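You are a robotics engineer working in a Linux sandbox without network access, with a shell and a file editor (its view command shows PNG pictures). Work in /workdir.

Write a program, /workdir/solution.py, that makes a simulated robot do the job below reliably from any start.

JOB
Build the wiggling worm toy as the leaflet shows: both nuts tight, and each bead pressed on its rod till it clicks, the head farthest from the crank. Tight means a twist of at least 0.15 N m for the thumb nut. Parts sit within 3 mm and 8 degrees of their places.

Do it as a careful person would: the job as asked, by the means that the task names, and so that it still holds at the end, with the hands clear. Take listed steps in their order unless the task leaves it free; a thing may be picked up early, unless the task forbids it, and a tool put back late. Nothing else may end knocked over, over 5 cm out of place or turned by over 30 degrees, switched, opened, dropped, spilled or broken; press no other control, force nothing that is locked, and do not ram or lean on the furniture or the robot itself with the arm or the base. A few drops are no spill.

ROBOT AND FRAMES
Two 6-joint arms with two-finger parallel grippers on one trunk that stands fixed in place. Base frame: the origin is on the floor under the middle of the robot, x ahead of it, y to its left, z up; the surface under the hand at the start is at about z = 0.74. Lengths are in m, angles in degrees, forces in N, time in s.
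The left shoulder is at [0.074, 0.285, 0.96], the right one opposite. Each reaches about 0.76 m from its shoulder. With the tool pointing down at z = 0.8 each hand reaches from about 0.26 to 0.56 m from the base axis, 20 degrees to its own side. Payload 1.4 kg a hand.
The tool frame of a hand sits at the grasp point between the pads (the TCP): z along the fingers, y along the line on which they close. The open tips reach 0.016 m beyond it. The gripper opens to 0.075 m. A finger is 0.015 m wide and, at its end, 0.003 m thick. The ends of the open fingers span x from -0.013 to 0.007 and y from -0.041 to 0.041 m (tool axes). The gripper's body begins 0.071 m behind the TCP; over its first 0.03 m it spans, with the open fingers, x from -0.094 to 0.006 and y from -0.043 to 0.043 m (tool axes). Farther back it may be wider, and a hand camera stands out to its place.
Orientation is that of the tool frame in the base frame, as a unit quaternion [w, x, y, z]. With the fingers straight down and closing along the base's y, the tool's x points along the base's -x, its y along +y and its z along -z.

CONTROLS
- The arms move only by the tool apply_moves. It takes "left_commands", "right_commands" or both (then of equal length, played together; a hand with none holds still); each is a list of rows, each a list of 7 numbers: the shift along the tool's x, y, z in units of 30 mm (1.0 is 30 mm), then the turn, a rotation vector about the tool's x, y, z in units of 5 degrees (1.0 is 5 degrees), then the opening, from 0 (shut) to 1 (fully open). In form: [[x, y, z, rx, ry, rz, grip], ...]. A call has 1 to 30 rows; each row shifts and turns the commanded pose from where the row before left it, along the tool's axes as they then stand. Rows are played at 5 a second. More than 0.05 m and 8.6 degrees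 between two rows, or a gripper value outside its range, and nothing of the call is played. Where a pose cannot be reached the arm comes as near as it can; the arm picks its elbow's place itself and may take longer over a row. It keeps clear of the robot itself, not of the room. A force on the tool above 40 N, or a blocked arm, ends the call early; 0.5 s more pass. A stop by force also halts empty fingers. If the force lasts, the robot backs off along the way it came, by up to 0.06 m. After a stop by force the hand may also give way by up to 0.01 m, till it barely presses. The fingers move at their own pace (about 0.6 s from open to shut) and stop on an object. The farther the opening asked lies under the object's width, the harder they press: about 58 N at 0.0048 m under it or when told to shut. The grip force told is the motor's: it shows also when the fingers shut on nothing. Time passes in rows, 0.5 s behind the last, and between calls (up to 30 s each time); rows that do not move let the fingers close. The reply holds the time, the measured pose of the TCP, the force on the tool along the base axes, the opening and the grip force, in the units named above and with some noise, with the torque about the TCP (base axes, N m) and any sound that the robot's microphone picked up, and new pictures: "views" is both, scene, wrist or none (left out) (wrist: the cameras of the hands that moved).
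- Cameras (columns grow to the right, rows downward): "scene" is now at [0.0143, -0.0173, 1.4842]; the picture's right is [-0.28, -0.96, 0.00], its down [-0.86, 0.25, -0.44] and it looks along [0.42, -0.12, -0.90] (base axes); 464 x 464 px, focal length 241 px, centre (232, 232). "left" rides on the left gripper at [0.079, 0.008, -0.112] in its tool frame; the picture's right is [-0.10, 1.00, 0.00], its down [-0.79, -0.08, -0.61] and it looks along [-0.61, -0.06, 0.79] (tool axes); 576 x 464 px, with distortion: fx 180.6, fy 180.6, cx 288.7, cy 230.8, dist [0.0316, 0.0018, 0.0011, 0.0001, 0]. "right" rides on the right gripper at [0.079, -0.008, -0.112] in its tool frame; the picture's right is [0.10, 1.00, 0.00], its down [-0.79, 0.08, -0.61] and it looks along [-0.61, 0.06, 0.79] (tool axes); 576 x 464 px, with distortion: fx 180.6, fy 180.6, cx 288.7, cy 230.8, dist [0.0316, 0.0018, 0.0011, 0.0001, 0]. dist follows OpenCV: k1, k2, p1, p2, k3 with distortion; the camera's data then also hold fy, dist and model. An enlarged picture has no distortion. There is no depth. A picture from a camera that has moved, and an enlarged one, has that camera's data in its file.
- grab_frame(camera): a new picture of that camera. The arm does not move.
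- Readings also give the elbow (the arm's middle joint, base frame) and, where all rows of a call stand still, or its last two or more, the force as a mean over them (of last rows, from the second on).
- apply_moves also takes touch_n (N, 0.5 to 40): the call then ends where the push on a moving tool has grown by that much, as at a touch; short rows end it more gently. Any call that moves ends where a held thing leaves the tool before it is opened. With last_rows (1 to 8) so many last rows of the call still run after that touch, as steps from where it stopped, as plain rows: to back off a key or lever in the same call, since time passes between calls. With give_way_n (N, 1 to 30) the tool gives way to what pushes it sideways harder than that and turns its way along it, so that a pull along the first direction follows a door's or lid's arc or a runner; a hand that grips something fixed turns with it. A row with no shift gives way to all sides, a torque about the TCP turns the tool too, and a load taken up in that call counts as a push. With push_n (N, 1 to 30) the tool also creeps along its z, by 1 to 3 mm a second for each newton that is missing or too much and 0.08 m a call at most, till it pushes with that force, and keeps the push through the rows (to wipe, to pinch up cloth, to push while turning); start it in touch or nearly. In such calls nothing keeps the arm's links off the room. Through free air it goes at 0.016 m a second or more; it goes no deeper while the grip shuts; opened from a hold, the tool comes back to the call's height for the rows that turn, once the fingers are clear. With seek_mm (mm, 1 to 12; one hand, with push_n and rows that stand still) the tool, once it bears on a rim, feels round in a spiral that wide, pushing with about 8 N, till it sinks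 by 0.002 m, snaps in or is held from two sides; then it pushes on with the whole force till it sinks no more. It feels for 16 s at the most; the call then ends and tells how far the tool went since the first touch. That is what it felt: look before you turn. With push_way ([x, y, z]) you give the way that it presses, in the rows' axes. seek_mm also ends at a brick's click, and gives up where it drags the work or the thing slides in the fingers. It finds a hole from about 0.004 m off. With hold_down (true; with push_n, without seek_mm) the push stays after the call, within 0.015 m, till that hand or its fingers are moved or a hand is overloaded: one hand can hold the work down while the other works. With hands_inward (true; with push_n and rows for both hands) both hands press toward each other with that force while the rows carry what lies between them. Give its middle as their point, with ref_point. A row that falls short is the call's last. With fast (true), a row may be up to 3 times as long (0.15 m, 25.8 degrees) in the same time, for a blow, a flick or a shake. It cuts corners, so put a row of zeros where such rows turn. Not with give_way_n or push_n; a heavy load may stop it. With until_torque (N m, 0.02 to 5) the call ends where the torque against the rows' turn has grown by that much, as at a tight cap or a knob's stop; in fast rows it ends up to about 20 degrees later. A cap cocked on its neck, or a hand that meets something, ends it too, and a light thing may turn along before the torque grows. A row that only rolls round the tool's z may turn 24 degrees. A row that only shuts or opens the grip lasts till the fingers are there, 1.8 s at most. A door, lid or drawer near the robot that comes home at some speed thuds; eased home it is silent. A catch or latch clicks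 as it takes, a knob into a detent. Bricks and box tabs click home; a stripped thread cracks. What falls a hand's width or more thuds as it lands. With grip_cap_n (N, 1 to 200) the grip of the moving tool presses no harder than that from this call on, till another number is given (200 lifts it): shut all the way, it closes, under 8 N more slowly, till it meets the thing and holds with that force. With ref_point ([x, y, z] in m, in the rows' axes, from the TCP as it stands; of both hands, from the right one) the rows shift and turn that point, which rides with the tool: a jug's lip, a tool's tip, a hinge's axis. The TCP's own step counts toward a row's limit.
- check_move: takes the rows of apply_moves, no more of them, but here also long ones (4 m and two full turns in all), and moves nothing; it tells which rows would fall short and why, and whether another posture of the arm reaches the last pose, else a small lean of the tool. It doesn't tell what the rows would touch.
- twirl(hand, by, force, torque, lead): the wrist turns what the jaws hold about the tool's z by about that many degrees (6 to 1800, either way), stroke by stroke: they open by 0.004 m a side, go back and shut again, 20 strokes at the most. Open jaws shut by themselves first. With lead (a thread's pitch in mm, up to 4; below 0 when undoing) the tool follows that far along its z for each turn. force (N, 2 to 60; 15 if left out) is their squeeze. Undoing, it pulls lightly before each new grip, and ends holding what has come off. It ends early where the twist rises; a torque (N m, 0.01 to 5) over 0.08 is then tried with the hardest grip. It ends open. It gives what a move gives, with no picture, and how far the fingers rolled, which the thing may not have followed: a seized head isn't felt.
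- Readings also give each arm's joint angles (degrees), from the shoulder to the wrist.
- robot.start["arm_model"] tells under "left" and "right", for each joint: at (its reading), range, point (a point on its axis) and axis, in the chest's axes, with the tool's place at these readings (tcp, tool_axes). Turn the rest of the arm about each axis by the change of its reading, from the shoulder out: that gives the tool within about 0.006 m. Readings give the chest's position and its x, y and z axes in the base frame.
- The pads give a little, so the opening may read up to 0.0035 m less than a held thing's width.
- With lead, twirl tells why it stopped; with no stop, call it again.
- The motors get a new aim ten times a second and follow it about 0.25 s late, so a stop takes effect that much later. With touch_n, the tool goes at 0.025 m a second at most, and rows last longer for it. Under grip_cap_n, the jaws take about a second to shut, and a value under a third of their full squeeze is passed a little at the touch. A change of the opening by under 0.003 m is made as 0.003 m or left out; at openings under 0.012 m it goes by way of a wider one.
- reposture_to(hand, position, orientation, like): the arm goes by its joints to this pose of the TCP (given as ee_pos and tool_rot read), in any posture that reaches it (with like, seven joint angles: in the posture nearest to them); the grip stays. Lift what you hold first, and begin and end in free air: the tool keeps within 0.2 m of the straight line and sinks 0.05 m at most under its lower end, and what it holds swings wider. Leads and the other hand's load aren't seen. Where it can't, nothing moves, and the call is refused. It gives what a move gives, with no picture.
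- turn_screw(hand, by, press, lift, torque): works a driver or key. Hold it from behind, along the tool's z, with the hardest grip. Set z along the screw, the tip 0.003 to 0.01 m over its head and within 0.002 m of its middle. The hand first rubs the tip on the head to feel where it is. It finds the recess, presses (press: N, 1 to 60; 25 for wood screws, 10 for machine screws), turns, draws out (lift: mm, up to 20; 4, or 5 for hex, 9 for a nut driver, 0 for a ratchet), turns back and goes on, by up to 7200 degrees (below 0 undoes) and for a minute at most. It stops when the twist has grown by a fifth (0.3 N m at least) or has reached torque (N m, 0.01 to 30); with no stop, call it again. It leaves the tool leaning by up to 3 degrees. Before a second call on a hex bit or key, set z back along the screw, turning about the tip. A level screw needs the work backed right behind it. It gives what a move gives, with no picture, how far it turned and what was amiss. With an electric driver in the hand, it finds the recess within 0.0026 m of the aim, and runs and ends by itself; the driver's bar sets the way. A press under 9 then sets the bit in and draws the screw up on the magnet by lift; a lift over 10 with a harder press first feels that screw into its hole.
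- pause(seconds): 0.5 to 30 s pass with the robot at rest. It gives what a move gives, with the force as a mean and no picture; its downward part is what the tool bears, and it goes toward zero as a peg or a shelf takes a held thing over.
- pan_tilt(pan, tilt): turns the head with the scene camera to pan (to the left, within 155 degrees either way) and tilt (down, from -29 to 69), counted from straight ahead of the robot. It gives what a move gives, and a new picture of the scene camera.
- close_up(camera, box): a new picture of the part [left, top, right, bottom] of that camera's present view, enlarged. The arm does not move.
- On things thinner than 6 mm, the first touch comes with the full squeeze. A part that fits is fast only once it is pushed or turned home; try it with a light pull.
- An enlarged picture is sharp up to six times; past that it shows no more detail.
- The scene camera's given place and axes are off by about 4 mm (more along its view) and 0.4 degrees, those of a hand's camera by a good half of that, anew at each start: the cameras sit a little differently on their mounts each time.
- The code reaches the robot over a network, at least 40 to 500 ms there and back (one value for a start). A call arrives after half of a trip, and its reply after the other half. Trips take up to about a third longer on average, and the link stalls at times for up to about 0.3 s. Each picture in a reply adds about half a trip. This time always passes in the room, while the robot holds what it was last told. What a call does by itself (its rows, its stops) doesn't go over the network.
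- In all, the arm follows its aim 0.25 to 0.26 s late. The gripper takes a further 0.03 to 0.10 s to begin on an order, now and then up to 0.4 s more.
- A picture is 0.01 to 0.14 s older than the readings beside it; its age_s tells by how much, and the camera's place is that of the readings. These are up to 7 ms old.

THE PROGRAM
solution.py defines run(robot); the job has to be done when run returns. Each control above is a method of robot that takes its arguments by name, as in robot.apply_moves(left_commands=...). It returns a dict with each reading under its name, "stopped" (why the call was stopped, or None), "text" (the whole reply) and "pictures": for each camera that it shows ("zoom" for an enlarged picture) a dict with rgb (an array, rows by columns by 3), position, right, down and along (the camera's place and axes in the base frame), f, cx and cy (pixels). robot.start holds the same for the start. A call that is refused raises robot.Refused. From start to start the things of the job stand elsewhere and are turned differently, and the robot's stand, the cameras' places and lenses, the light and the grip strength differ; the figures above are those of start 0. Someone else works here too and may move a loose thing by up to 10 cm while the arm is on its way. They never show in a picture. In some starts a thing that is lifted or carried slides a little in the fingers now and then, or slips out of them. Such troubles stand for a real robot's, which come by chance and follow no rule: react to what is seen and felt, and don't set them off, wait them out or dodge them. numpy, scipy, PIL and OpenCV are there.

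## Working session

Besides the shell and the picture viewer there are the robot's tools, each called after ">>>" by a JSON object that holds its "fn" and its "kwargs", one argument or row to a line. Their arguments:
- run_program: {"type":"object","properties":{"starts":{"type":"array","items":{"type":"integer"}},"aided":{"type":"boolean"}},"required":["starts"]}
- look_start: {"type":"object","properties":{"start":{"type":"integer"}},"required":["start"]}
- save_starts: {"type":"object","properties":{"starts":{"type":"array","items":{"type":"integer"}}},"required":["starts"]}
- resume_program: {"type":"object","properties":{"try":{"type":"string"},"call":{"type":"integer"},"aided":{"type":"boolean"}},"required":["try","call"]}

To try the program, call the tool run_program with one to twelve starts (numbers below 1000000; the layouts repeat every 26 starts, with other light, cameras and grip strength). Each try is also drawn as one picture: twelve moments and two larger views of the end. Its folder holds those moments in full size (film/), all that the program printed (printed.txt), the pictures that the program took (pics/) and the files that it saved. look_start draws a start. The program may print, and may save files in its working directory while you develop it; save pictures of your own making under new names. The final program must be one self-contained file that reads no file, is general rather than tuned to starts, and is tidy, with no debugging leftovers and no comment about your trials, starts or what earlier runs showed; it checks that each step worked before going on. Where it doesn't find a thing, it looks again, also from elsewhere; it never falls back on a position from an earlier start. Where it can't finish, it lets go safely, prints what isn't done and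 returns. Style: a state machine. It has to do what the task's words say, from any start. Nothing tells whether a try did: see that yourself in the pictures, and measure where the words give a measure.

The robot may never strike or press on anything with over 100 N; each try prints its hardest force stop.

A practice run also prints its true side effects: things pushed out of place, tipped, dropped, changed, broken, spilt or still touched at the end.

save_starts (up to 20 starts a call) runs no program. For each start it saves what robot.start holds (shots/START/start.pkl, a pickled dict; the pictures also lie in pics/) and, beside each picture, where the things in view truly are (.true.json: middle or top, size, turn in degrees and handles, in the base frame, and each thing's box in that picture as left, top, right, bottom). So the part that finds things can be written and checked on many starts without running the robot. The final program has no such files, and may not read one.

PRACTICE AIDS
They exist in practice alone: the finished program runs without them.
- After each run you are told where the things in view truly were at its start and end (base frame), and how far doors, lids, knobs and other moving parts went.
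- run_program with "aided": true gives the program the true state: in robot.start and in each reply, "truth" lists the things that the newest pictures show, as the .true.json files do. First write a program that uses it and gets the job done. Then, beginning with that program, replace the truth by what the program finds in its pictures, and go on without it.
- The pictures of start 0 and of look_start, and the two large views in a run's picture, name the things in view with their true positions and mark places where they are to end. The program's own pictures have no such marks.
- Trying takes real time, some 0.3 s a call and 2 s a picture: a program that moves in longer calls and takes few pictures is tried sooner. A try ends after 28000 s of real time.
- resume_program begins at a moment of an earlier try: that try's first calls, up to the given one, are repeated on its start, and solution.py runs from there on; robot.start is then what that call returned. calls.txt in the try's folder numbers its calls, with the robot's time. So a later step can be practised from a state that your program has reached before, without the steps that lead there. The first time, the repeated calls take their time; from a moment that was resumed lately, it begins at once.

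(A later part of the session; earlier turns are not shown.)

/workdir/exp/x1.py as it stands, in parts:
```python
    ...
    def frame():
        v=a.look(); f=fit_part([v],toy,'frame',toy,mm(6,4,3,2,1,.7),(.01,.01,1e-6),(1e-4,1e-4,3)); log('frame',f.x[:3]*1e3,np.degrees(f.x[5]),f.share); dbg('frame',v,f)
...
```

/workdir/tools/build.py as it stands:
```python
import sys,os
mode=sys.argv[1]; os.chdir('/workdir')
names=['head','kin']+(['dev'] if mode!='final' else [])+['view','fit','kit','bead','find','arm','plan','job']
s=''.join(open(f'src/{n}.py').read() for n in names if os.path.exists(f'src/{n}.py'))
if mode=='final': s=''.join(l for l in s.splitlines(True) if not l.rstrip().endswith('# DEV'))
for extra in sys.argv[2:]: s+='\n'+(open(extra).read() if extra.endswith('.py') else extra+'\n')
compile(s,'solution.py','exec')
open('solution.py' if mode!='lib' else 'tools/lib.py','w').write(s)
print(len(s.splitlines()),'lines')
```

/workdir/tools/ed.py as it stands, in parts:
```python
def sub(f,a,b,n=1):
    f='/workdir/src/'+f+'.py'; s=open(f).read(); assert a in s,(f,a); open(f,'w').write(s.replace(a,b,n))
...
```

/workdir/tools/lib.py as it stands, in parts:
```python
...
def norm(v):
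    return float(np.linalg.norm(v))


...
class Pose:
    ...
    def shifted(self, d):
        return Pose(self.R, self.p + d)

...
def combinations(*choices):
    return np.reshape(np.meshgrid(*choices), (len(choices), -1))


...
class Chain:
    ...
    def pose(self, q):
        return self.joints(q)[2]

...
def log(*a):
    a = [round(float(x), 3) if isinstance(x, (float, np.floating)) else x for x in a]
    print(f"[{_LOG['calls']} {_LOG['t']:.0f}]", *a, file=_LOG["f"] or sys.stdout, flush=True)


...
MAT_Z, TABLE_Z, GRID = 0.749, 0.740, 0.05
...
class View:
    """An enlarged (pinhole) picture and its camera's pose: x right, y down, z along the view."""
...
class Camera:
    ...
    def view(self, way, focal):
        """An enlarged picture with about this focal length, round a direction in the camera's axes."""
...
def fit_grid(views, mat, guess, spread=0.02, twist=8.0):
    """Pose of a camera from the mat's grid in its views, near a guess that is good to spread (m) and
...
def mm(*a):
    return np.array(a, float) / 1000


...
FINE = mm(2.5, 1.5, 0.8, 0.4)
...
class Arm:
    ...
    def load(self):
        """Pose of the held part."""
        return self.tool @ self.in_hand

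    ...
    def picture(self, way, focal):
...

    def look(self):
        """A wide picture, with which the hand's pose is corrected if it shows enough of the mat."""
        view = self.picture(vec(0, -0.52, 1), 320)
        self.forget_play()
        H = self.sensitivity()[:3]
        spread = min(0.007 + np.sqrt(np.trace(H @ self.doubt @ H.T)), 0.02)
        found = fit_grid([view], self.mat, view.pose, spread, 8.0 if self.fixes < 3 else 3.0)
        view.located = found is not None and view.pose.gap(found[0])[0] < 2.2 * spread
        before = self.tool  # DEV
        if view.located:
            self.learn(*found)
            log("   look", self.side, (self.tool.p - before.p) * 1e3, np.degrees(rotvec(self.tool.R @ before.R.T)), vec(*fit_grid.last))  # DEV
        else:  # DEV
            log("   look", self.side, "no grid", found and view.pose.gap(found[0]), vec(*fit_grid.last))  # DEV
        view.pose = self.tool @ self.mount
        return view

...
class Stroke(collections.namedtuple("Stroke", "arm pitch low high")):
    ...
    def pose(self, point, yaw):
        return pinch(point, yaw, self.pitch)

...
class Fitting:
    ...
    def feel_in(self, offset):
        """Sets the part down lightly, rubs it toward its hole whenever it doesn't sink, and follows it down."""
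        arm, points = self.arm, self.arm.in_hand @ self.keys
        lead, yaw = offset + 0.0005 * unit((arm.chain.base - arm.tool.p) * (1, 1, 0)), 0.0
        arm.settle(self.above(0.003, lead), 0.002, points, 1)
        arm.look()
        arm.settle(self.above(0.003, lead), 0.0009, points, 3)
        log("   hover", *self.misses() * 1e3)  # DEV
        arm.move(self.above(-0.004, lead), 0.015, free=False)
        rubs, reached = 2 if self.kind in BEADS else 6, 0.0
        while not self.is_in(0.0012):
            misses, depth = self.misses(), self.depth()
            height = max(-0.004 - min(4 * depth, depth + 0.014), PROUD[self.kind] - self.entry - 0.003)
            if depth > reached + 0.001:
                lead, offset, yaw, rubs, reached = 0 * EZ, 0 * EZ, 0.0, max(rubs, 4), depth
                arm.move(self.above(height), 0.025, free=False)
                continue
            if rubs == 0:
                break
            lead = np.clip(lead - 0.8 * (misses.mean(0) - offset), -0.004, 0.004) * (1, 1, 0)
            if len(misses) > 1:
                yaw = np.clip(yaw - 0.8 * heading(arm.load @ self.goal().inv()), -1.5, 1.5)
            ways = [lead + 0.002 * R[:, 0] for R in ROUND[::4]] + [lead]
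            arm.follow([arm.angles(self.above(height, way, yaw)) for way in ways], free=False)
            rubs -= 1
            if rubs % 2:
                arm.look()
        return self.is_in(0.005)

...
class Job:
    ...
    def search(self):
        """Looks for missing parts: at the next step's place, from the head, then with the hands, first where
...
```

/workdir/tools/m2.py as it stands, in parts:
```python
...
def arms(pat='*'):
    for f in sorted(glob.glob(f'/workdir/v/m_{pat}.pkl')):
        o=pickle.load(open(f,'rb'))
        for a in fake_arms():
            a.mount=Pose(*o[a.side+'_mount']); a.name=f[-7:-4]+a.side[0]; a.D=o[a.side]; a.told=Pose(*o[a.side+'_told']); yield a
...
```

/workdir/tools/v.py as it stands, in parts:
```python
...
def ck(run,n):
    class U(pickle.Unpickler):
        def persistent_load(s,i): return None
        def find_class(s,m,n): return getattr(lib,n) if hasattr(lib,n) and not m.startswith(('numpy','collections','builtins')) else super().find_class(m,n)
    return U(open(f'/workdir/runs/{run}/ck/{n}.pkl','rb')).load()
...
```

```bash
cd /workdir; cat src/fit.py; sed -n 1,250p src/find.py
```

```text
# ---------------------------------------------------------------- fitting shapes to pictures
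# An outline is an array of rows: a point on a visible edge, then the edge's direction there.
def edge(a, b, step=0.003):
    n = int(np.clip(round(norm(np.subtract(b, a)) / step), 3, 40)) if step < 1 else int(step)
    s = (np.arange(n) + 0.8) / (n + 0.6)
    return np.c_[np.outer(1 - s, a) + np.outer(s, b), np.tile(unit(np.subtract(b, a)), (n, 1))]


def ring(centre, axis, radius, n=24):
    u = unit(np.cross(axis, EX if abs(unit(axis)[0]) < 0.9 else EY))
    v = np.cross(unit(axis), u)
    a = np.arange(n)[:, None] * 2 * np.pi / n
    return np.c_[centre + radius * (np.cos(a) * u + np.sin(a) * v), np.cos(a) * v - np.sin(a) * u]


def ball_outline(centre, radius, eye, n=72):
    k = (radius / norm(centre - eye)) ** 2
    return ring(centre + k * (eye - centre), eye - centre, radius * np.sqrt(1 - k), n)


def flanks(a, b, radius, eye, n=20):
    """The two sides of a cylinder from a to b."""
    side = radius * unit(np.cross(b - a, a - eye))
    return np.vstack([edge(a + side, b + side, n), edge(b - side, a - side, n)])


def box_edges(lo, hi, counts=(8, 8, 4)):
    rows = []
    for k in range(3):
        for i in (lo, hi):
            for j in (lo, hi):
                a = np.roll([lo[k], i[(k + 1) % 3], j[(k + 2) % 3]], k)
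                rows.append(edge(a, a + (hi[k] - lo[k]) * np.eye(3)[k], counts[k]))
    return np.vstack(rows)


def behind(points, eye, boxes, pad=-0.0003):
    """Which points the boxes (low corner, high corner) hide from the eye."""
    d = eye - points
    d = np.where(np.abs(d) < 1e-9, 1e-9, d)
    hidden = np.zeros(len(points), bool)
    for lo, hi in boxes:
        a, b = (np.subtract(lo, pad) - points) / d, (np.add(hi, pad) - points) / d
        hidden |= np.maximum(np.minimum(a, b).max(1), 0) < np.minimum(np.maximum(a, b).min(1), 1)
    return hidden


def behind_ball(points, eye, middle, radius):
    d = eye - points
    share = np.clip(np.sum((middle - points) * d, 1) / np.sum(d * d, 1), 0, 1)
    return np.linalg.norm(points + share[:, None] * d - middle, axis=1) < radius


def placed(pose, outline):
    return np.c_[pose @ outline[:, :3], outline[:, 3:] @ pose.R.T]


def find_edges(view, outline, reach, colour=None):
    """For each row of an outline the nearest clear edge within reach (m): place, normal and whether
    there is one. With a colour's mask, only edges count that have that colour on at least one side."""
    X = outline[:, :3]
    uv = view.project(X)
    t = view.project(X + 1e-4 * outline[:, 3:]) - uv
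    n = np.c_[t[:, 1], -t[:, 0]] / np.maximum(np.linalg.norm(t, axis=1, keepdims=True), 1e-9)
    span = np.clip(reach * view.scale(X), 2.0, 70.0)
    s = np.arange(-np.ceil(span.max()) - 4, np.ceil(span.max()) + 4.1, 0.5)
    at = uv[:, None] + s[:, None] * n[:, None]
    tone = np.sqrt(view.sample(at) + 4)
    slope = tone[:, 2:] - tone[:, :-2]
    rise = np.linalg.norm(slope[:, 7:-7], axis=2)
    sharp = np.minimum(rise, np.linalg.norm(slope[:, 7:-7] - (slope[:, :-14] + slope[:, 14:]) / 2, axis=2))
    mid = s[8:-8]
    peak = (rise >= np.roll(rise, 1, 1)) & (rise >= np.roll(rise, -1, 1)) & view.inside(at[:, 8:-8], 3)
    peak &= np.abs(mid) < span[:, None] - 0.4
    if colour is not None:
        own = view.sample(at, colour) > 0.5
        peak &= own[:, 13:-3] | own[:, 3:-13]
    score = np.minimum(sharp, 0.8 + 0.2 * sharp) * peak * (1 - 0.5 * (mid / span[:, None]) ** 2)
    i, k = np.arange(len(X)), np.clip(np.argmax(score, 1), 1, len(mid) - 2)
    a, b, c = rise[i, k - 1], rise[i, k], rise[i, k + 1]
    offset = mid[k] + 0.25 * np.clip((a - c) / np.minimum(a - 2 * b + c, -1e-6), -1, 1)
    return uv + offset[:, None] * n, n, (score[i, k] > 0) & (sharp[i, k] > 0.2)


class Fit:
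    """Fits the numbers x of a shape to edges in views. shape(x, view) gives its outline and which rows
    face the camera, sight(x, view, points) which of them nothing hides. x stays within about sigma of
    its first value. The search narrows over reaches (m)."""

    def __init__(self, views, shape, x, sigma, reaches, colour=None, sight=None):
        first, sigma = np.array(x, float), np.asarray(sigma, float)
        self.x = first.copy()
        masks = [colour(v).astype(np.float32) if colour else None for v in views]
        for reach in reaches:
            J, r, limit, self.marks, expected = [], [], [], [], 0
            for view, mask in zip(views, masks):
                outline, seen = shape(self.x, view)
                seen = seen & view.inside(view.project(outline[:, :3]), 4)
                if sight:
                    seen &= sight(self.x, view, outline[:, :3])
                if not seen.any():
                    continue
                expected += seen.sum()
                found, n, ok = find_edges(view, outline[seen], reach, mask)
                rows, found, n = np.nonzero(seen)[0][ok], found[ok], n[ok]
                uv = view.project(outline[rows, :3])
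                moved = [view.project(shape(self.x + d, view)[0][rows, :3]) for d in 1e-6 * np.eye(len(first))]
                J.append(np.stack([np.sum((m - uv) * n, 1) for m in moved], 1) / 1e-6)
                r.append(np.sum((uv - found) * n, 1))
                limit.append(np.clip(reach * view.scale(outline[rows, :3]), 1.6, 70.0))
                self.marks.append((view, rows, found))
            self.share, self.count, self.error = 0.0, 0, sigma
            if not sum(map(len, r)):
                return
            J, r, limit, step = np.vstack(J), np.concatenate(r), np.concatenate(limit), np.zeros(len(first))
            for k in (1.5, 1.0, 0.8, 0.6, 0.5, 0.5):
                w = tukey(r + J @ step, k * limit) / (0.5 * limit) ** 2
                info = J.T @ (J * w[:, None]) + np.diag(sigma ** -2)
                step = -np.linalg.solve(info, J.T @ (w * r) + (self.x - first) / sigma ** 2)
            self.x = self.x + step
            self.good = np.abs(r + J @ step) < 0.5 * limit
            self.count = int(self.good.sum())
            self.share = self.count / expected
            self.error = np.sqrt(np.diag(np.linalg.inv(info)))


def edge_distances(view, mask):
    """For each of six directions, how many pixels it is to an edge that runs that way along a mask."""
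    tone = cv2.GaussianBlur(np.sqrt(view.img + 4), (0, 0), 0.7)
    gx, gy = (cv2.Sobel(tone, -1, *k, scale=25) for k in ((1, 0), (0, 1)))
    edges = (cv2.Canny(gx.astype(np.int16), gy.astype(np.int16), 20, 40, L2gradient=True) > 0) & grow(mask, 3)
    way = 90 + np.degrees(np.arctan2(np.sum(2 * gx * gy, 2), np.sum(gx * gx - gy * gy, 2))) / 2
    return np.array([cv2.distanceTransform(np.uint8(~edges | (np.abs(wrap(way - a, 180)) > 25)), cv2.DIST_L2, 3)
                     for a in range(0, 180, 30)])


def likeliest(views, outlines, masks, at, bounds, reach):
    """A few numbers x within bounds at which a shape, posed by at(x), lies best on the edges of views.
    A cloud of guesses is narrowed round its best ones; at first edges count from as far as reach (m)."""
    random, maps = np.random.default_rng(0), [edge_distances(view, mask) for view, mask in zip(views, masks)]
    cloud, spread = random.uniform(-1, 1, (5000, len(bounds))), 0.1
    for keep in (250, 80, 30, 30):
        poses, scores = at(cloud * bounds), np.zeros(len(cloud))
        for view, rows, distances in zip(views, outlines, maps):
            uv = view.project(poses @ rows[:, :3])
            along = view.project(poses @ (rows[:, :3] + 1e-3 * rows[:, 3:])) - uv
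            way = np.round(np.arctan2(along[..., 1], along[..., 0]) * 6 / np.pi).astype(int) % 6
            u, v = np.clip(uv + 0.5, 0, (view.w - 1, view.h - 1)).astype(int).transpose(2, 0, 1)
            near = np.exp(-distances[way, v, u] / (1 + reach * view.scale(poses.p[0])))
            scores += np.where(view.inside(uv) & (view.blocked[v, u] < 0.5), near, 0.4).sum(1)
        best, spread, reach = cloud[np.argsort(-scores)[:keep]], spread / 2, reach / 2
        cloud = np.vstack([best, np.repeat(best, 12, 0) + random.normal(0, spread, (12 * keep, len(bounds)))])
    return best[[0, -1]] * bounds


# ---------------------------------------------------------------- finding things
ROUGH = mm(6, 4, 3, 2, 1.2, 0.7, 0.5)
FINE = mm(2.5, 1.5, 0.8, 0.4)
WIDE = np.r_[ROUGH[:3], FINE]


def blobs(mask, least):
    """Middles (pixels) of a mask's patches of at least so many pixels."""
    _, _, stats, middles = cv2.connectedComponentsWithStats(mask.astype(np.uint8))
    return middles[1:][stats[1:, cv2.CC_STAT_AREA] >= least]


def mat_region(view):
    """Mask of all that lies within the mat's outline."""
    mask = grow(shrink(view.mat_mask(), 1), 5).astype(np.uint8)
    contours = cv2.findContours(mask, cv2.RETR_EXTERNAL, cv2.CHAIN_APPROX_SIMPLE)[0]
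    region = np.zeros_like(mask)
    if contours:
        cv2.fillConvexPoly(region, cv2.convexHull(max(contours, key=cv2.contourArea)), 1)
    return region > 0


def rough_toy(view):
    """The toy's pose from its row of orange cams and its red crank, or None."""
    region = mat_region(view)
    cams = view.on_level(blobs(shrink(COLOURS["cam"](view) & (view.val > 0.35) & region, 1), 20), MAT_Z + 0.046)
    if len(cams) < 8:
        return None
    near = [np.sort(np.linalg.norm(cams - c, axis=1))[1] < 0.04 for c in cams]
    cams = cams[near, :2]
    if len(cams) < 7:
        return None
    middle = vec(*cams.mean(0), MAT_Z)
    along = np.r_[np.linalg.svd(cams - cams.mean(0))[2][0], 0]
    red = view.on_level(blobs(COLOURS["nut"](view) & region, 15), MAT_Z + 0.062)
    if not len(red):
        return None
    along *= min((1, -1), key=lambda s: np.linalg.norm((red - middle + 0.18 * s * along)[:, :2], axis=1).min())
    return Pose(np.c_[np.cross(along, EZ), along, EZ], middle)


def find_mat(views, near):
    """A crossing of the mat's grid close to a point, with the grid's direction."""
    points, ways = [], []
    for view in views:
        uv, n, _ = grid_points(view)
        points.append(view.on_level(uv, MAT_Z))
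        ways.append(view.on_level(uv + n[:, ::-1] * (1, -1), MAT_Z) - points[-1])
    points, ways = np.vstack(points) - near, np.vstack(ways)
    yaw = np.degrees(np.angle(np.exp(4j * np.arctan2(ways[:, 1], ways[:, 0])).sum())) / 4

    def waves(a):
        return np.exp(2j * np.pi * (points @ turn(EZ, a))[:, :2] / GRID).sum(0)

    yaw = max(yaw + np.arange(-3, 3, 0.05), key=lambda a: np.abs(waves(a)).sum())
    return Pose(turn(EZ, yaw), near) @ Pose(None, np.r_[np.angle(waves(yaw)) * GRID / (2 * np.pi), 0])


class Bench:
    """What is known of the work: the toy, the site where it first stood on the mat, and the parts."""

    def __init__(self, site):
        self.site, self.toy, self.phase, self.parts = site, site, 0.0, []
        self.empty_spots = []  # where a part seemed to be, but a close look showed none
        self.leeway = 0.0  # how much closer than usual a hand may come to things

    @property
    def shaft(self):
        return self.toy @ Pose(turn(EY, self.phase), SHAFT_Z * EZ)

    def room(self, *without, margin=0.0):
        boxes = [(self.toy, *box) for box in TOY_BOXES + STUDS] + [(self.shaft, *box) for box in CRANK]
        boxes += [(self.site, *box) for box in (RACK, HOLDER, MAT, TABLE)] + [(self.site @ LEAFLET[0], *LEAFLET[1:])]
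        return Room(boxes, [part for part in self.parts if part not in without], margin - self.leeway)

    def fitted(self, kind, place):
        return next((part for part in self.parts if (part.kind, part.place) == (kind, place)), None)

    def loose(self, kind):
        return [part for part in self.parts if part.kind == kind and part.place is None]

    def missing(self):
        """The kinds of which fewer parts are known than the toy needs."""
        return list(collections.Counter(kind for kind, _ in STEPS) - collections.Counter(part.kind for part in self.parts))

    def is_level(self, point):
        """Whether a bead at a point is clear of the mat's edge."""
        return self.floor_under(point, 0.005) == self.floor_under(point, -0.0145)

    def is_ready(self, part):
        """Whether a loose part can go straight to its place. A bead has to stand on its flat, on level ground."""
        return part.kind not in BEADS or (self.is_level(part.pose.p) and part.pose.R[2, 2] > 0.99 and not part.maybe_tipped)

    def home(self, kind, place, short=0.0):
        """Where a part belongs, or so far short of that, and how much higher it first meets what takes it."""
        if kind in BEADS:
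            top = self.fitted("rod", place).pose @ (ROD_HALF * EZ)
            return Pose(self.toy.R, top - BEAD_SEAT * EZ), BEAD_FLAT + BEAD_SEAT
        if kind == "rod":
            x, y, z = cam_middles(self.phase)[place]
            z += np.sqrt(CAM_R ** 2 - max(abs(x) - 0.003, 0) ** 2)
            point, entry = vec(0, y, z + ROD_HALF), BAR_TOP - z
        elif kind == "nut":
            point, entry = vec(0, STUD_Y[place], BAR_TOP + NUT_HALF), STUD_TOP - BAR_TOP
        elif kind == "bar":
            point, entry = (BAR_TOP - BAR_HALF[2]) * EZ, STUD_TOP - POSTS[0][1][2]
        else:
            point, entry = CARD_HOME, SLOTS[0][1][2] - CARD_HOME[2]
        return self.toy @ Pose(None, point + short * EZ), entry - short

    def is_home(self, part, proud=0.0):
        """Whether a fitted part is at its place, or stands at most so far proud of it. A bead sways with its rod."""
        off = self.home(part.kind, part.place)[0].inv() @ part.pose
        log("   placed", part.kind, part.place, off.p * 1e3, angle(off.R[:, 2], EZ))  # DEV
        aside = 0.008 if part.kind in BEADS else 0.0035
        return norm(off.p[:2]) < aside and -0.0035 < off.p[2] < proud + 0.0035 and angle(off.R[:, 2], EZ) < 8

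    def floor_under(self, point, inset=0.0):
        """Height of the mat or the table under a point."""
        p = (self.site.inv() @ point)[..., :2]
        return np.where(np.all((p > MAT[0][:2] + inset) & (p < MAT[1][:2] - inset), -1), MAT_Z, TABLE_Z)

    def screens(self, parts, toy=None, boxes=TOY_BOXES, plate=TRUNK[0]):
        """The large things that can hide something: pairs of a pose and boxes."""
        return [(toy or self.toy, boxes), (self.shaft, CRANK), (self.site, [RACK, HOLDER, MAT]),
                (self.site @ LEAFLET[0], [LEAFLET[1:]]), (Pose(), [plate]),
                *((part.pose, [SCREENS[part.kind]]) for part in parts if part.kind in SCREENS)]

    def hidden_share(self, point, eyes, own=None):
        """What share of a small patch round a point is hidden from each of many eyes."""
        screens = [(pose.inv(), pose.inv() @ eyes, boxes) for pose, boxes in self.screens(set(self.parts) - {own})]
        return np.mean([np.any([behind(places, back @ corner, boxes) for back, places, boxes in screens], 0)
                        for corner in ring(point + 0.004 * EZ, EZ, 0.013, 4)[:, :3]], 0)

    def in_sight(self, view, points, own=None, boxes=TOY_BOXES):
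        """Which points neither the kit nor the robot hide in a view. They may belong to a part of their own."""
        others = [part for part in self.parts
                  if not (own and part.kind == own.kind and (part.kind in SCREENS or part.pose.gap(own.pose)[0] < 0.02))]
        screens = self.screens(others, own.pose if own and own.kind == "frame" else None, boxes, PLATE)
        seen = view.sample(view.project(points), view.blocked) < 0.5
        for pose, solids in screens:
            back = pose.inv()
            seen &= ~behind(back @ points, back @ view.pose.p, solids)
        for part in others:
            if part.kind in BEADS and (own or part.place is not None):
                seen &= ~behind_ball(points, view.pose.p, part.pose.p, BEAD_R)
        return seen

    def fit(self, views, kind, pose, reaches, shift=0.004, tilt=4.0, axes=np.eye(3), pivot=None):
        """Pose of a part near a guess, which is good to shift (m) and tilt (degrees) along each of the axes."""
        sigma = np.r_[np.broadcast_to(shift, 3), np.radians(np.broadcast_to(tilt, 3)) * (kind not in BEADS), kind in SWELL]
        free = np.eye(7)[:, sigma > 0]

        def at(x):
            return pose.turned(rot(axes @ free[3:6] @ x), pivot).shifted(axes @ free[:3] @ x)

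        def shape(x, view):
            now = at(x)
            rows, seen = OUTLINES[kind](now.inv() @ view.pose.p)
            return placed(now, rows * np.r_[1 + SWELL.get(kind, 0 * EZ) * (free[6] @ x), 1, 1, 1]), seen

        def sight(x, view, points):
            return self.in_sight(view, points, Part(kind, at(x)))

        def colour(view):
            return COLOURS[kind](view) | (kind in BEADS and COLOURS["grey"](view) | (view.val < 0.14))

        fit = Fit(views, shape, np.zeros(free.shape[1]), sigma @ free, reaches, colour if kind in COLOURS else None, sight)
        fit.pose = at(fit.x)
        return fit

    def shows(self, view, part):
        """Whether a view would show most of a part."""
        points = part.pose @ part.balls()[:, :3] + 0.004 * EZ
        return np.mean(self.in_sight(view, points, part) & view.inside(view.project(points), 10)) > 0.5

    def seek(self, views, kind, pose, shift, tilt, axes=np.eye(3), pivot=None):
        """Likely poses of a part that may be off a guess by as much as shift (m) and tilt (degrees)."""
        def at(x):
            return pose.turned(rot(x[:, 3:] @ axes.T), pivot).shifted(x[:, :3] @ axes.T)

        outlines, masks = [], [COLOURS.get(kind, COLOURS["bar"])(view) for view in views]
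        for view in views:
            rows, seen = OUTLINES[kind](pose.inv() @ view.pose.p)
            rows = rows[seen & self.in_sight(view, pose @ rows[:, :3], Part(kind, pose))]
            outlines.append(rows[::1 + len(rows) // 200])
        return at(likeliest(views, outlines, masks, at, np.r_[shift, np.radians(tilt)], max(shift) / 12))

    def move_toy(self, pose):
        shift, self.toy = pose @ self.toy.inv(), pose
        for part in self.parts:
            if part.place is not None:
                part.pose = shift @ part.pose

    def track_toy(self, views):
        """Follows the toy, which is light and slides: by its bar once that is on, else by its frame.
        Tells whether the views show it."""
        bar = self.fitted("bar", 0)
        kind, on_toy = ("bar", self.toy.inv() @ bar.pose) if bar else ("frame", Pose())
        pose = self.toy @ on_toy  # DEV

        def fit_from(toy, reaches):
            return self.fit(views, kind, toy @ on_toy, reaches, mm(4, 4, 0), (0, 0, 1.5))

        fit = fit_from(self.toy, FINE)
        for span in (15, 40, 100):
            if fit.share < (0.56 if span == 15 else 0.45):
                guesses = [self.toy, *self.seek(views, "frame", self.toy, mm(span, span, 0), (0, 0, min(0.4 * span, 30)))]
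                other = max((fit_from(guess, WIDE) for guess in guesses), key=lambda f: f.share)
                fit = other if other.share > fit.share + 0.05 else fit
        log("   toy", kind, (pose.inv() @ fit.pose).p[:2] * 1e3, np.degrees(rotvec(pose.R.T @ fit.pose.R)[2]), fit.share, fit.count)  # DEV
        dbg("toy", views, fit, toy=self.toy, pose=fit.pose)  # DEV
        if fit.share > (0.34 if self.fitted("rod", 0) else 0.4) and fit.count > 40:
            self.move_toy(fit.pose @ on_toy.inv())
            return True
        return False

    def track_cams(self, views):
        """Follows the camshaft, which turns under a hard push on a rod, and what rides on it."""
        def shape(x, view):
            eye = self.toy.inv() @ view.pose.p
            rows = np.vstack([flanks(c - CAM_HALF * EY, c + CAM_HALF * EY, CAM_R, eye, 6) for c in cam_middles(x[0])])
            return placed(self.toy, rows), np.ones(len(rows), bool)

        def sight(_, view, points):
            return self.in_sight(view, points, boxes=FRAME_BOXES)

        fit = max((Fit(views, shape, [self.phase + d], [20], FINE, COLOURS["cam"], sight) for d in range(0, 360, 40)),
                  key=lambda f: f.count * f.share)
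        log("   cams", wrap(fit.x[0]), fit.share, fit.count, fit.error)  # DEV
        if fit.share > 0.55 and fit.count > 15:
            before = [self.home("rod", i)[0].p for i in range(8)]
            self.phase = wrap(fit.x[0])
            for part in self.parts:
                if part.place is not None and part.kind in BEADS + ("rod",):
                    part.pose = part.pose.shifted(self.home("rod", part.place)[0].p - before[part.place])
        return fit  # DEV

    def sway(self, views, bead):
        """Measures how far a bead that is home is from where it would be on an upright rod and an unturned cam."""
        upright = self.home("rod", bead.place)[0].p + (ROD_HALF - BEAD_SEAT) * EZ
        guess = bead.pose.shifted((upright - bead.pose.p) * EZ)
        fit = max((self.fit(views, bead.kind, guess, reaches, mm(3, 3, 0)) for reaches in (FINE, WIDE)), key=lambda f: f.share)
        bead.pose = fit.pose if fit.share > 0.42 else guess
        log("   sway", bead.place, (bead.pose.p - upright)[:2] * 1e3, fit.share, fit.count, true_sway(self, bead.place))  # DEV
        return bead.pose.p - upright + (cam_middles(self.phase) - cam_middles(0))[bead.place] * EZ

    def round_spots(self, view, kind, near=None, radius=0.0):
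```

```bash
cd /workdir && sed -n 250,380p src/find.py; grep -n "SWELL\|^ROD\|def rod_outline" -A1 src/kit.py; grep -n "def rod_outline" -A12 src/kit.py
```

```text
    def round_spots(self, view, kind, near=None, radius=0.0):
        """Places where something round of the kind's size and colour seems to lie, best first."""
        size, height = (NUT_R, NUT_HALF) if kind == "nut" else (BEAD_R, BEAD_FLAT)
        x, y = np.meshgrid(np.arange(-0.23, 0.32, 0.003), np.arange(-0.56, 0.45, 0.003))
        X = self.site @ np.c_[x.ravel(), y.ravel(), np.zeros(x.size)]
        if near is not None:
            X = X[np.linalg.norm((X - near)[:, :2], axis=1) < radius]
        X[:, 2] = self.floor_under(X, -0.006) + height
        mask = COLOURS[kind](view).astype(np.float32)
        X = X[view.inside(view.project(X), 5) & (view.scale(X) * size > 7)]
        X = X[view.sample(view.project(X), cv2.blur(mask, (15, 15))) > 0.4]
        X = X[self.in_sight(view, X + 0.004 * EZ)]
        X = X[self.room(*self.parts).clearance(np.c_[X + 0.009 * EZ, np.full(len(X), 0.009)][:, None]) > 0]
        u = np.cross(X - view.pose.p, view.pose.R[:, 1])
        v = np.cross(X - view.pose.p, u)
        u, v = (size * a / np.linalg.norm(a, axis=1, keepdims=True) for a in (u, v))
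        a = np.arange(16)[:, None] * np.pi / 8
        uv = view.project(X)
        spokes = (view.project(X + u) - uv)[:, None] * np.cos(a) + (view.project(X + v) - uv)[:, None] * np.sin(a)
        core, inner, outer = (uv[:, None] + k * spokes for k in (0.45, 0.78, 1.22))
        fill = (view.sample(core, mask).mean(1) + view.sample(inner, mask).mean(1)) / 2
        step = np.linalg.norm(np.sqrt(view.sample(inner) + 4) - np.sqrt(view.sample(outer) + 4), axis=2)
        rim = np.minimum(step / 1.6, 1).mean(1)
        spots = []
        for i in np.argsort(-(fill + rim - 0.5 * view.sample(outer, mask).mean(1))):
            if fill[i] > 0.68 and rim[i] > 0.7 and all(norm(X[i] - s) > 0.007 for s in spots):
                spots.append(X[i])
        return spots[:60]

    def resting_tilts(self, point, reach, tilt):
        """Ways for a flat part to lie at a point: level, or leaning over an edge of the mat."""
        p = self.site.inv() @ point
        ways = [np.eye(3)]
        for out, gap in ((-EX, p[0] - MAT[0][0]), (-EY, p[1] - MAT[0][1]), (EY, MAT[1][1] - p[1])):
            if abs(gap) < reach:
                ways.append(turn(np.cross(EZ, self.site.R @ out), tilt))
        return ways

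    def find_round(self, views, kind, near=None, radius=0.0):
        """Fits of the loose nuts, or beads of a kind, that the views show."""
        found, (share, count) = [], (0.66, 35) if kind == "grey" else (0.58, 25)
        for view in views:
            for spot in self.round_spots(view, kind, near, radius):
                if any(norm(spot - f.pose.p) < 0.02 for f in found):
                    continue
                guesses = [Pose(None, spot)]
                if kind == "nut":
                    edgewise = view.on_level(view.project(spot), MAT_Z + 0.0035)
                    guesses += [Pose(R, edgewise) for R in self.resting_tilts(spot, 0.02, 32)[1:]]
                shift = mm(5, 5, 2 if kind == "nut" else 0)
                fit = max((self.fit(views, kind, g, ROUGH[1:], shift, (5, 5, 15)) for g in guesses), key=lambda f: f.share)
                if fit.share > share and fit.count > count and all(norm(fit.pose.p - f.pose.p) > 0.02 for f in found):
                    found.append(fit)
        return found

    def find_bar(self, views):
        """Fits of the loose guide bar, found by its row of holes."""
        holes = []
        for view in views:
            size = 2 * int(0.008 * view.scale(self.site.p)) + 1
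            around = cv2.morphologyEx(view.val, cv2.MORPH_CLOSE, np.ones((size, size), np.uint8))
            brown = (COLOURS["bar"](view) & (view.val > 0.6 * around)).astype(np.float32)
            for X in view.on_level(blobs(view.val < 0.55 * around, size ** 2 / 14), MAT_Z + 2 * BAR_HALF[2]):
                rim = view.project(ring(X, EZ, 0.009, 16)[:, :3])
                if view.inside(rim).all() and view.sample(rim, brown).mean() > 0.9:
                    if all(norm(X - h) > 0.008 for h in holes):
                        holes.append(X)
        pattern, best = np.array(ROD_Y + list(STUD_Y)), (6.5, None)
        for a, b in itertools.combinations(holes, 2):
            for y in pattern if norm(b - a) > 0.11 else ():
                gaps = np.linalg.norm((a + np.outer(pattern - y, unit(b - a)))[:, None] - np.array(holes), axis=2)
                score = tukey(gaps.min(1), 0.008).sum()
                best = max(best, (score, (a - y * unit(b - a), unit(b - a))), key=lambda c: c[0])
        if best[1] is None:
            return []
        top, along = best[1]
        along *= np.sign(along @ self.site.R[:, 1])
        level = np.c_[np.cross(along, EZ), along, EZ]
        guesses = []
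        for R in self.resting_tilts(top, 0.025, 22):
            for drop in (0, 0.004, 0.009):
                p = views[0].on_level(views[0].project(top), top[2] - drop)
                guesses.append(Pose(R @ level, p - BAR_HALF[2] * R[:, 2]))
        fit = max((self.fit(views, "bar", g, ROUGH[2:]) for g in guesses), key=lambda f: f.share)
        return [fit] if fit.share > 0.5 else []

    def find(self, views, kind, near, radius):
        """Fits of the loose parts of a kind that the views show."""
        if kind == "bar":
            return self.find_bar(views)
        if kind == "card":
            start = self.site @ Pose(None, CARD_START)
            guesses = [start, *self.seek(views, kind, start, mm(1, 60, 0), (0, CARD_PLAY, 0))]
            fits = [max((self.fit(views, kind, guess, ROUGH[2:], mm(1, 4, 0.3), (0, 4, 0.5)) for guess in guesses),
                        key=lambda f: f.share)]
        elif kind == "rod":
            fits = [self.fit(views, kind, self.site @ Pose(None, hole + ROD_HALF * EZ), FINE, mm(1, 1, 0), (0.3, 0.3, 0))
                    for hole in RACK_HOLES]
        else:
            return self.find_round(views, kind, near, radius)
        log("   find", kind, vec(*(f.share for f in fits)))  # DEV
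        return [fit for fit in fits if fit.share > 0.35]

    def update(self, views, kinds, near=None, radius=0.0):
        """Adds the loose parts that the views show and that aren't known yet."""
        for kind in kinds:
            for fit in self.find(views, kind, near, radius):
                if all(norm(p - fit.pose.p) > 0.015 for p in [part.pose.p for part in self.parts] + self.empty_spots):
                    self.parts.append(Part(kind, fit.pose))

    def confirm(self, views, part):
        """Corrects a part's pose by the views. Tells whether they show it where it was thought to be."""
        loose, pivot, guesses = part.place is None, None, [part.pose]
        shift, tilt = mm(4, 4, 1) if loose else mm(2, 2, 2), (3, 3, 2)
        if part.kind == "nut":
            tilt = (3, 3, 15) if loose else (0, 0, 10)
        elif part.kind in BEADS and loose:
            shift = mm(4, 4, 0 if self.is_level(part.pose.p) else 5)
        elif part.kind == "rod" and part.pose.R[2, 2] > 0.9:
            shift, tilt, pivot = mm(1, 1, 0.3), (0.3, 0.3, 0), part.pose @ mm(0, 0, -30)
            if not loose:
                shift, tilt, pivot = mm(0.4, 0.4, 0.3), (3, 3, 0), self.toy @ vec(0, ROD_Y[part.place], BAR_TOP - BAR_HALF[2])
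                guesses = [self.home("rod", part.place)[0].turned(turn(axis, 2), pivot) for axis in (EX, EY, -EX, -EY)]
        fit = max((self.fit(views, part.kind, guess, reaches, shift, tilt, pivot=pivot)
                   for guess in guesses for reaches in (FINE, WIDE)), key=lambda f: f.share)
        log("   seen", part.kind, (fit.pose.p - part.pose.p) * 1e3, np.degrees(rotvec(fit.pose.R @ part.pose.R.T)), fit.share, fit.count, "sw", fit.x[-1])  # DEV
        dbg(("loose_" if loose else "fitted_") + part.kind, views, fit, pose=fit.pose, toy=self.toy)  # DEV
        if fit.share < 0.42:
            return False
        part.pose = fit.pose
        return True
17:ROD_Y = list(mm(*range(105, -106, -30)))
18-SHAFT_Z, CAM_R, CAM_HALF, CAM_THROW = 0.044, 0.016, 0.007, 0.006
--
37:ROD_R, ROD_HALF = 0.004, 0.0425
38-BEAD_R, BEAD_FLAT, BEAD_SEAT = 0.014, 0.0125, 0.004
--
97:def rod_outline(eye):
98-    ends = [ring(s * (ROD_HALF - 0.00065) * EZ, EZ, ROD_R - 0.0001, 16) for s in (-1, 1)]
--
126:SWELL = {"nut": vec(0.007, 0.007, 0.014), "rod": vec(0.03, 0.03, 0), **{kind: vec(0.012, 0.012, 0.012) for kind in BEADS}}
127-SCREENS = {"bar": (-BAR_HALF, BAR_HALF), "card": (mm(-1.5, -126, 0), mm(1.5, 126, 40))}
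97:def rod_outline(eye):
98-    ends = [ring(s * (ROD_HALF - 0.00065) * EZ, EZ, ROD_R - 0.0001, 16) for s in (-1, 1)]
99-    rows = np.vstack([flanks(-0.041 * EZ, 0.041 * EZ, ROD_R, eye, 30)] + ends)
100-    outer = (rows[:, :2] @ eye[:2]) * (eye[2] - rows[:, 2]) * rows[:, 2] < 0
101-    return rows, outer | (np.arange(len(rows)) < 60)
102-
103-
104-def bead_outline(eye):
105-    rows = ball_outline(np.zeros(3), BEAD_R, eye)
106-    return rows, np.ones(len(rows), bool)
107-
108-
109-def frame_outline(eye):
```

```bash
cd /workdir && cat > tools/s7.py <<'EOF'
"""candidate slides in logs"""
import glob,re,sys
for f in sorted(glob.glob(f'/workdir/runs/{sys.argv[1]}/log.txt')):
    kind=None;st=None
    for l in open(f):
        m=re.search(r"CHOOSE \[\('(\w+)', (\d)",l)
        if m: kind=m.group(1)+m.group(2)
        m=re.match(r"\[\d+ \d+\] ([A-Z_]+) ",l)
        if m: st=m.group(1)
        if 'in hand' in l:
            a=l.split(']')[-1].split()
            if float(a[2])>max(float(a[0])+.08,.5): print(f.split('/')[-2],kind,st,re.sub(r' +',' ',l.strip()).replace('in hand','')[:150])
EOF
python3 tools/s7.py '04[013]*' | grep -v " card"
```

```text
040_start185 rod3 TAKE [601 914]  [-0.77 -0.04 0.24] [ 0.12 -0.75 10.38] [-2.27 0.74 0.55] 0.768 76 0.859
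040_start193 nut0 TAKE [131 173]  [-0.8 -0.13 -0.37] [-0.39 0.42 -0.11] [ 5.13 5.15 -2.8 ] 0.581 61 0.739
040_start193 nut0 INSERT [139 187]  [-0.07 0.08 -0.9 ] [ 0.03 -4.36 0.77] [ 2.13 1.93 -0.09] 0.38 41 0.759
040_start193 nut0 INSERT [157 210]  [ 0.11 0.07 -0.2 ] [ 0.23 -0.87 0.2 ] [-2.03 -1.82 1.06] 0.618 34 0.745
040_start193 nut1 TAKE [390 626]  [ 0.1 -0.22 0.17] [-0.41 0.12 0.03] [-1.13 -0.46 -2.14] 0.67 71 0.779
040_start193 nut1 INSERT [394 632]  [0.37 0.07 0.23] [-0.09 3. 0.38] [-0.76 -0.09 -0.28] 0.812 117 0.899
040_start194 blue4 TAKE [1028 1421]  [-0.1 -0. -0.08] [ 1.62 0.21 -0.62] 0.602 53 0.756
040_start195 rod1 INSERT [755 1031]  [ 0.85 0.28 -1.33] [-0.03 0.02 -9.64] [-0.55 0.27 2.3 ] 0.785 106 0.866
040_start195 grey5 TAKE [925 1202]  [-0.07 -0.17 0.27] [ 0.88 -0.02 -0.75] 0.482 41 0.628
040_start195 head0 INSERT [1321 1624]  [0.3 0.41 0.07] [ 0.74 2.51 -0.52] 0.652 30 0.75
040_start196 rod6 INSERT [505 1018]  [ 0.37 0.1 -0.11] [ -0.52 0.26 -26.67] [-0.15 -0.02 -0.95] 0.806 50 0.889
040_start196 rod0 INSERT [709 1324]  [-0.28 -0. 0. ] [ 0.17 0.21 22.22] [ 0.13 -0.06 -3.76] 0.8 52 0.887
040_start201 rod0 TAKE [730 991]  [ 0.01 -0.08 -0.77] [ 0.25 0.75 -78.05] [ 2.23 -0.8 -0.09] 0.755 74 0.875
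040_start204 rod2 TAKE [722 1023]  [ 0.38 -0.17 0.56] [ -0.09 0.15 -47.27] [-0.82 0.16 -5.31] 0.8 80 0.889
040_start204 rod2 INSERT [726 1028]  [ 0.67 0.12 -1.09] [ 0.06 0.14 67.11] [ 0.83 -0.27 5.48] 0.613 98 0.868
041_start209 rod6 TAKE [567 876]  [-0.21 -0.07 -0.38] [ 0.05 0.24 -92.85] [ 2.59 2.68 -0.6 ] 0.82 82 0.949
041_start209 rod5 TAKE [602 919]  [-0.96 0.24 -0.03] [ -0.09 -0.44 -38. ] [ 2.58 -0.55 -2.08] 0.804 82 0.885
041_start209 rod4 TAKE [656 980]  [-0.16 0.05 0.01] [ -0.05 0.21 -14.08] [ 2.91 -0.92 0.64] 0.8 80 0.927
041_start212 rod7 TAKE [463 770]  [0.14 0.06 1.14] [ 0.7 -0.2 -15.01] [-1.93 0.12 8.48] 0.56 56 0.713
041_start216 rod5 TAKE [536 910]  [-0.9 -0.34 -0.31] [ 0.04 -0.19 -93.98] [ 0.1 -0.06 1.84] 0.76 73 0.854
041_start216 rod5 INSERT [540 915]  [ 1.47 -0.03 0.2 ] [-0.66 2.53 42.99] [-0.82 0.03 -1.11] 0.809 114 0.914
041_start216 rod1 TAKE [666 1055]  [-0.35 -0.47 0.09] [ -0.33 -0.01 -73.4 ] [ 6.75 -2.93 -11.19] 0.543 51 0.756
041_start216 rod1 INSERT [671 1061]  [ 1.53 0.52 -0.14] [ -0.08 0.11 164.89] [-5.65 2.4 12.51] 0.541 85 0.912
041_start216 blue2 TAKE [953 1397]  [-0.02 0.04 -0.33] [ 1.7 0.08 -0.91] 0.588 50 0.759
041_start216 blue2 INSERT [1021 1467]  [-0.11 0.06 0.14] [ 2.74 0.18 -1.95] 0.581 25 0.698
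041_start216 blue2 INSERT [1134 1573]  [ 0.68 -0.04 -0.49] [ 1.66 -0.09 -1.77] 0.441 45 0.62
041_start224 rod5 INSERT [556 1045]  [0.07 0.1 0. ] [ 0.32 -0.08 19.39] [10.05 0.16 -8.44] 0.569 33 0.824
041_start224 rod1 TAKE [667 1199]  [-0.88 -0.46 -0.45] [ -0.26 -0.43 -20.41] [ 4.33 -1.81 -12.61] 0.581 54 0.763
041_start224 rod1 INSERT [672 1206]  [0.54 0.36 0.04] [-0.63 -0.09 63.87] [-0.97 0.47 13.96] 0.478 85 0.877
041_start225 rod6 TAKE [494 750]  [-0.19 -0.07 0.94] [ 0.17 -0.08 -47.52] [-2.65 -3.29 0.15] 0.833 85 0.933
041_start225 rod6 INSERT [498 756]  [-2.3 0.24 0.84] [ 0.16 1.28 -29.86] [ 2.4 2.8 -1.28] 0.747 112 0.851
041_start225 grey5 TAKE [853 1103]  [-0.13 0.35 -0.12] [ 0.26 -1.1 0.02] 0.437 38 0.575
041_start225 head0 TAKE [1227 1525]  [0.13 0.02 0.21] [ 0.06 -0.02 -0.32] 0.67 61 0.772
041_start231 rod5 INSERT [538 844]  [0.04 0.02 0.12] [ 0.48 0.03 30.65] [ 0.08 0.15 -0.8 ] 0.845 49 0.946
041_start232 rod1 TAKE [661 929]  [-0.44 0.1 -0.09] [ -0.33 -0.18 -29.61] [ 3.22 -0.92 -11.51] 0.624 58 0.851
041_start232 rod1 INSERT [666 934]  [1.54 0.35 0.16] [-0.93 0.34 42.31] [-0.94 0.37 13.42] 0.606 106 0.985
041_start232 head0 INSERT [1234 1499]  [-0.4 -0.79 -1.18] [-4.45 -0.25 2.15] 0.409 18 0.525
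043_start131 rod1 TAKE [723 1029]  [-0.92 -0.14 0.29] [ -0.38 -0.79 -44.61] [-2.04 0.81 0.91] 0.823 79 0.906
043_start131 grey1 TAKE [786 1101]  [-0.31 -0.1 -0.08] [ 0.69 0.33 -0.16] 0.698 60 0.793
043_start157 rod6 TAKE [674 1062]  [-1.12 -0.11 0.99] [ -0.05 -1.11 -37.51] [-0.71 -1.14 -0.13] 0.84 84 0.96
043_start157 rod3 TAKE [773 1195]  [0.15 0.22 0.05] [-0.15 -0.04 20.11] [ 4.66 -1.45 -15.47] 0.65 65 0.766
043_start216 nut1 TAKE [376 570]  [-0.06 -0.13 0.22] [0.12 1.29 1.07] [-0.96 0.4 -1.94] 0.779 81 0.876
043_start216 blue4 INSERT [1126 1512]  [-0.21 0.03 -0.09] [ 0.57 -0.01 -0.18] 0.644 58 0.725
043_start234 blue2 INSERT [1125 1459]  [ 0.01 0.02 -0.36] [ 2.29 0.66 -0.85] 0.559 33 0.683
043_start234 blue6 INSERT [1265 1622]  [-0.24 0.21 -0.39] [ 0.85 0.23 -0.02] 0.688 44 0.773
043_start236 rod0 TAKE [775 998]  [-0.04 -0.1 0.38] [ 0.14 0.03 -77.68] [ 0.3 -0.17 -6.12] 0.729 70 0.821
043_start236 rod0 INSERT [779 1003]  [ 0.05 0.03 -1.37] [-0.65 0.81 34.9 ] [ 0.21 -0.12 6.02] 0.763 119 0.901
043_start243 rod7 TAKE [595 1084]  [-0.64 -0.23 0.02] [ 0.07 -0.22 -62.74] [-1.18 -1.99 0.55] 0.765 75 0.859
043_start243 rod3 TAKE [730 1285]  [-0.22 0.2 0.23] [ -0.02 -0.18 -58.09] [ 0.87 -0. -4.05] 0.83 83 0.917
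043_start243 rod3 INSERT [734 1292]  [ 1.26 -0.05 -1.45] [-0.33 0.23 76.5 ] [-1.25 0.26 4.77] 0.594 95 0.796
043_start252 rod7 TAKE [559 934]  [0.19 0.2 0.8 ] [ -0.22 0.28 -76.33] [ 5.46 6.69 -2.15] 0.624 68 0.798
043_start252 rod7 INSERT [563 941]  [-0.7 0.02 0.79] [-0.13 -0.21 42.09] [-5.48 -6.35 5.14] 0.663 108 0.874
043_start252 rod1 TAKE [773 1219]  [-0.04 0.36 0.5 ] [ -0.18 -0.06 -28.57] [ 2. 0.22 -0.95] 0.83 83 0.92
043_start252 head0 TAKE [1351 2034]  [-0.16 0.07 -0.01] [ 0.69 -0.59 -0.26] 0.67 59 0.764
043_start259 rod4 INSERT [620 1038]  [ 0.42 0.01 -0.23] [ 0.14 0.07 15.94] [10.82 -0.24 -6.43] 0.697 23 0.905
```

```bash
cd /workdir/tools && cat ed.py && cat > e1.py <<'EOF'
from ed import *
sub('arm','''    def look(self):
        """A wide picture, with which the hand's pose is corrected if it shows enough of the mat."""
''','''    def look(self, landmark=None):
        """A wide picture, with which the hand's pose is corrected if it shows enough of the mat. The grid's
        cells are all alike: landmark(view, pose, cells) tells which of them a camera is over."""
''')
sub('arm','''        view.located = found is not None and''','''        if found and landmark:
            found = landmark(view, found[0], GRID * combinations((0, -1, 1), (0, -1, 1), 0).T @ self.mat.R.T), found[1]
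        view.located = found is not None and''')
sub('find','''    def move_toy(self, pose):''','''    def by_frame(self, view, pose, shifts):
        """A camera's pose with that one of some shifts at which its view shows most of the toy's frame."""
        def shown_from(shift):
            view.pose = pose.shifted(shift)
            fit = self.fit([view], "frame", self.toy, FINE, mm(1, 1, 0), 0)
            log("   cell", shift * 1e3, fit.share, fit.count)  # DEV
            return fit.share * fit.count - 300 * norm(shift)

        return pose.shifted(max(shifts, key=shown_from))

    def move_toy(self, pose):''')
sub('job','''                    arm.look()
            if not arm.is_calibrated:''','''                    arm.look(self.bench.by_frame)
            if not arm.is_calibrated:''')
EOF
python3 e1.py; cd ..; python3 tools/build.py lib; cat runs/043_start209/pics/016_zoom.json; ls runs/043_start209/pics | head -50 | tr '\n' ' '
```

```text
def sub(f,a,b,n=1):
    f='/workdir/src/'+f+'.py'; s=open(f).read(); assert a in s,(f,a); open(f,'w').write(s.replace(a,b,n))
def between(f,a,b,new):
    """replace from a up to (not including) b"""
    f='/workdir/src/'+f+'.py'; s=open(f).read(); i=s.index(a); j=s.index(b,i+1) if b else len(s); open(f,'w').write(s[:i]+new+s[j:])
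2727 lines
000_left.json 000_left.png 000_right.json 000_right.png 000_scene.json 000_scene.png 004_scene.json 004_scene.png 005_zoom.json 005_zoom.png 006_zoom.json 006_zoom.png 007_zoom.json 007_zoom.png 008_zoom.json 008_zoom.png 009_zoom.json 009_zoom.png 010_zoom.json 010_zoom.png 011_zoom.json 011_zoom.png 015_zoom.json 015_zoom.png 017_zoom.json 017_zoom.png 018_zoom.json 018_zoom.png 021_zoom.json 021_zoom.png 023_zoom.json 023_zoom.png 028_zoom.json 028_zoom.png 031_zoom.json 031_zoom.png 032_zoom.json 032_zoom.png 034_zoom.json 034_zoom.png 037_zoom.json 037_zoom.png 040_zoom.json 040_zoom.png 041_zoom.json 041_zoom.png 046_zoom.json 046_zoom.png 051_zoom.json 051_zoom.png cat: runs/043_start209/pics/016_zoom.json: No such file or directory
```

```bash
cd /workdir/tools && cat ../runs/043_start209/pics/018_zoom.json; cat > m7.py <<'EOF'
from v import *
import lib
def pic(f,gain):
    J=json.load(open(f)); J['rgb']=cv2.imread(f[:-4]+'png')[...,::-1]
    return J
for d in sorted(glob.glob(f'/workdir/runs/{sys.argv[1]}')):
    run=d.split('/')[-1]
    n=min(int(os.path.basename(f)[:-4]) for f in glob.glob(d+'/ck/*.pkl')); j=ck(run,n); k=0; out=[]
    for f in sorted(glob.glob(d+'/pics/0[1-5]?_zoom.json')):
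        J=json.load(open(f))
        if not 315<J['f']<325 or k>=6: continue
        arm=j.arms[k//3]; k+=1
        v=View(pic(f,1),arm.camera.gain)
        arm.camera.view=lambda *a:v; arm.width=.06
        v=arm.picture(None,None)
        found=fit_grid([v],arm.mat,v.pose,.01,3)
        S=[]; lib.log=lambda *a:S.append((a[2]*a[3]-.3*norm(a[1]),a[1][:2].round(),a[2]))
        j.bench.by_frame(v,found[0],GRID*combinations((0,-1,1),(0,-1,1),0).T@arm.mat.R.T)
        S.sort(key=lambda s:-s[0]); out.append(f"{S[0][1]} {S[0][0]:.0f}({S[0][2]:.2f})/{S[1][0]:.0f}")
    print(run,*out,sep=' | ')
EOF
time python3 m7.py '043*'
```

```text
{"position": [0.3247, 0.0724, 1.0333], "right": [0.0936, 0.9953, 0.0276], "down": [0.6048, -0.0789, 0.7925], "along": [0.7908, -0.0575, -0.6093], "f": 328.7, "cx": 288.8, "cy": 393.4, "age_s": 0.042}043_start130
043_start131
043_start157
043_start208
043_start209
043_start216
043_start234
043_start236
043_start243
043_start247
043_start252
043_start259
real	0m0.963s
user	0m0.542s
sys	0m0.147s
```

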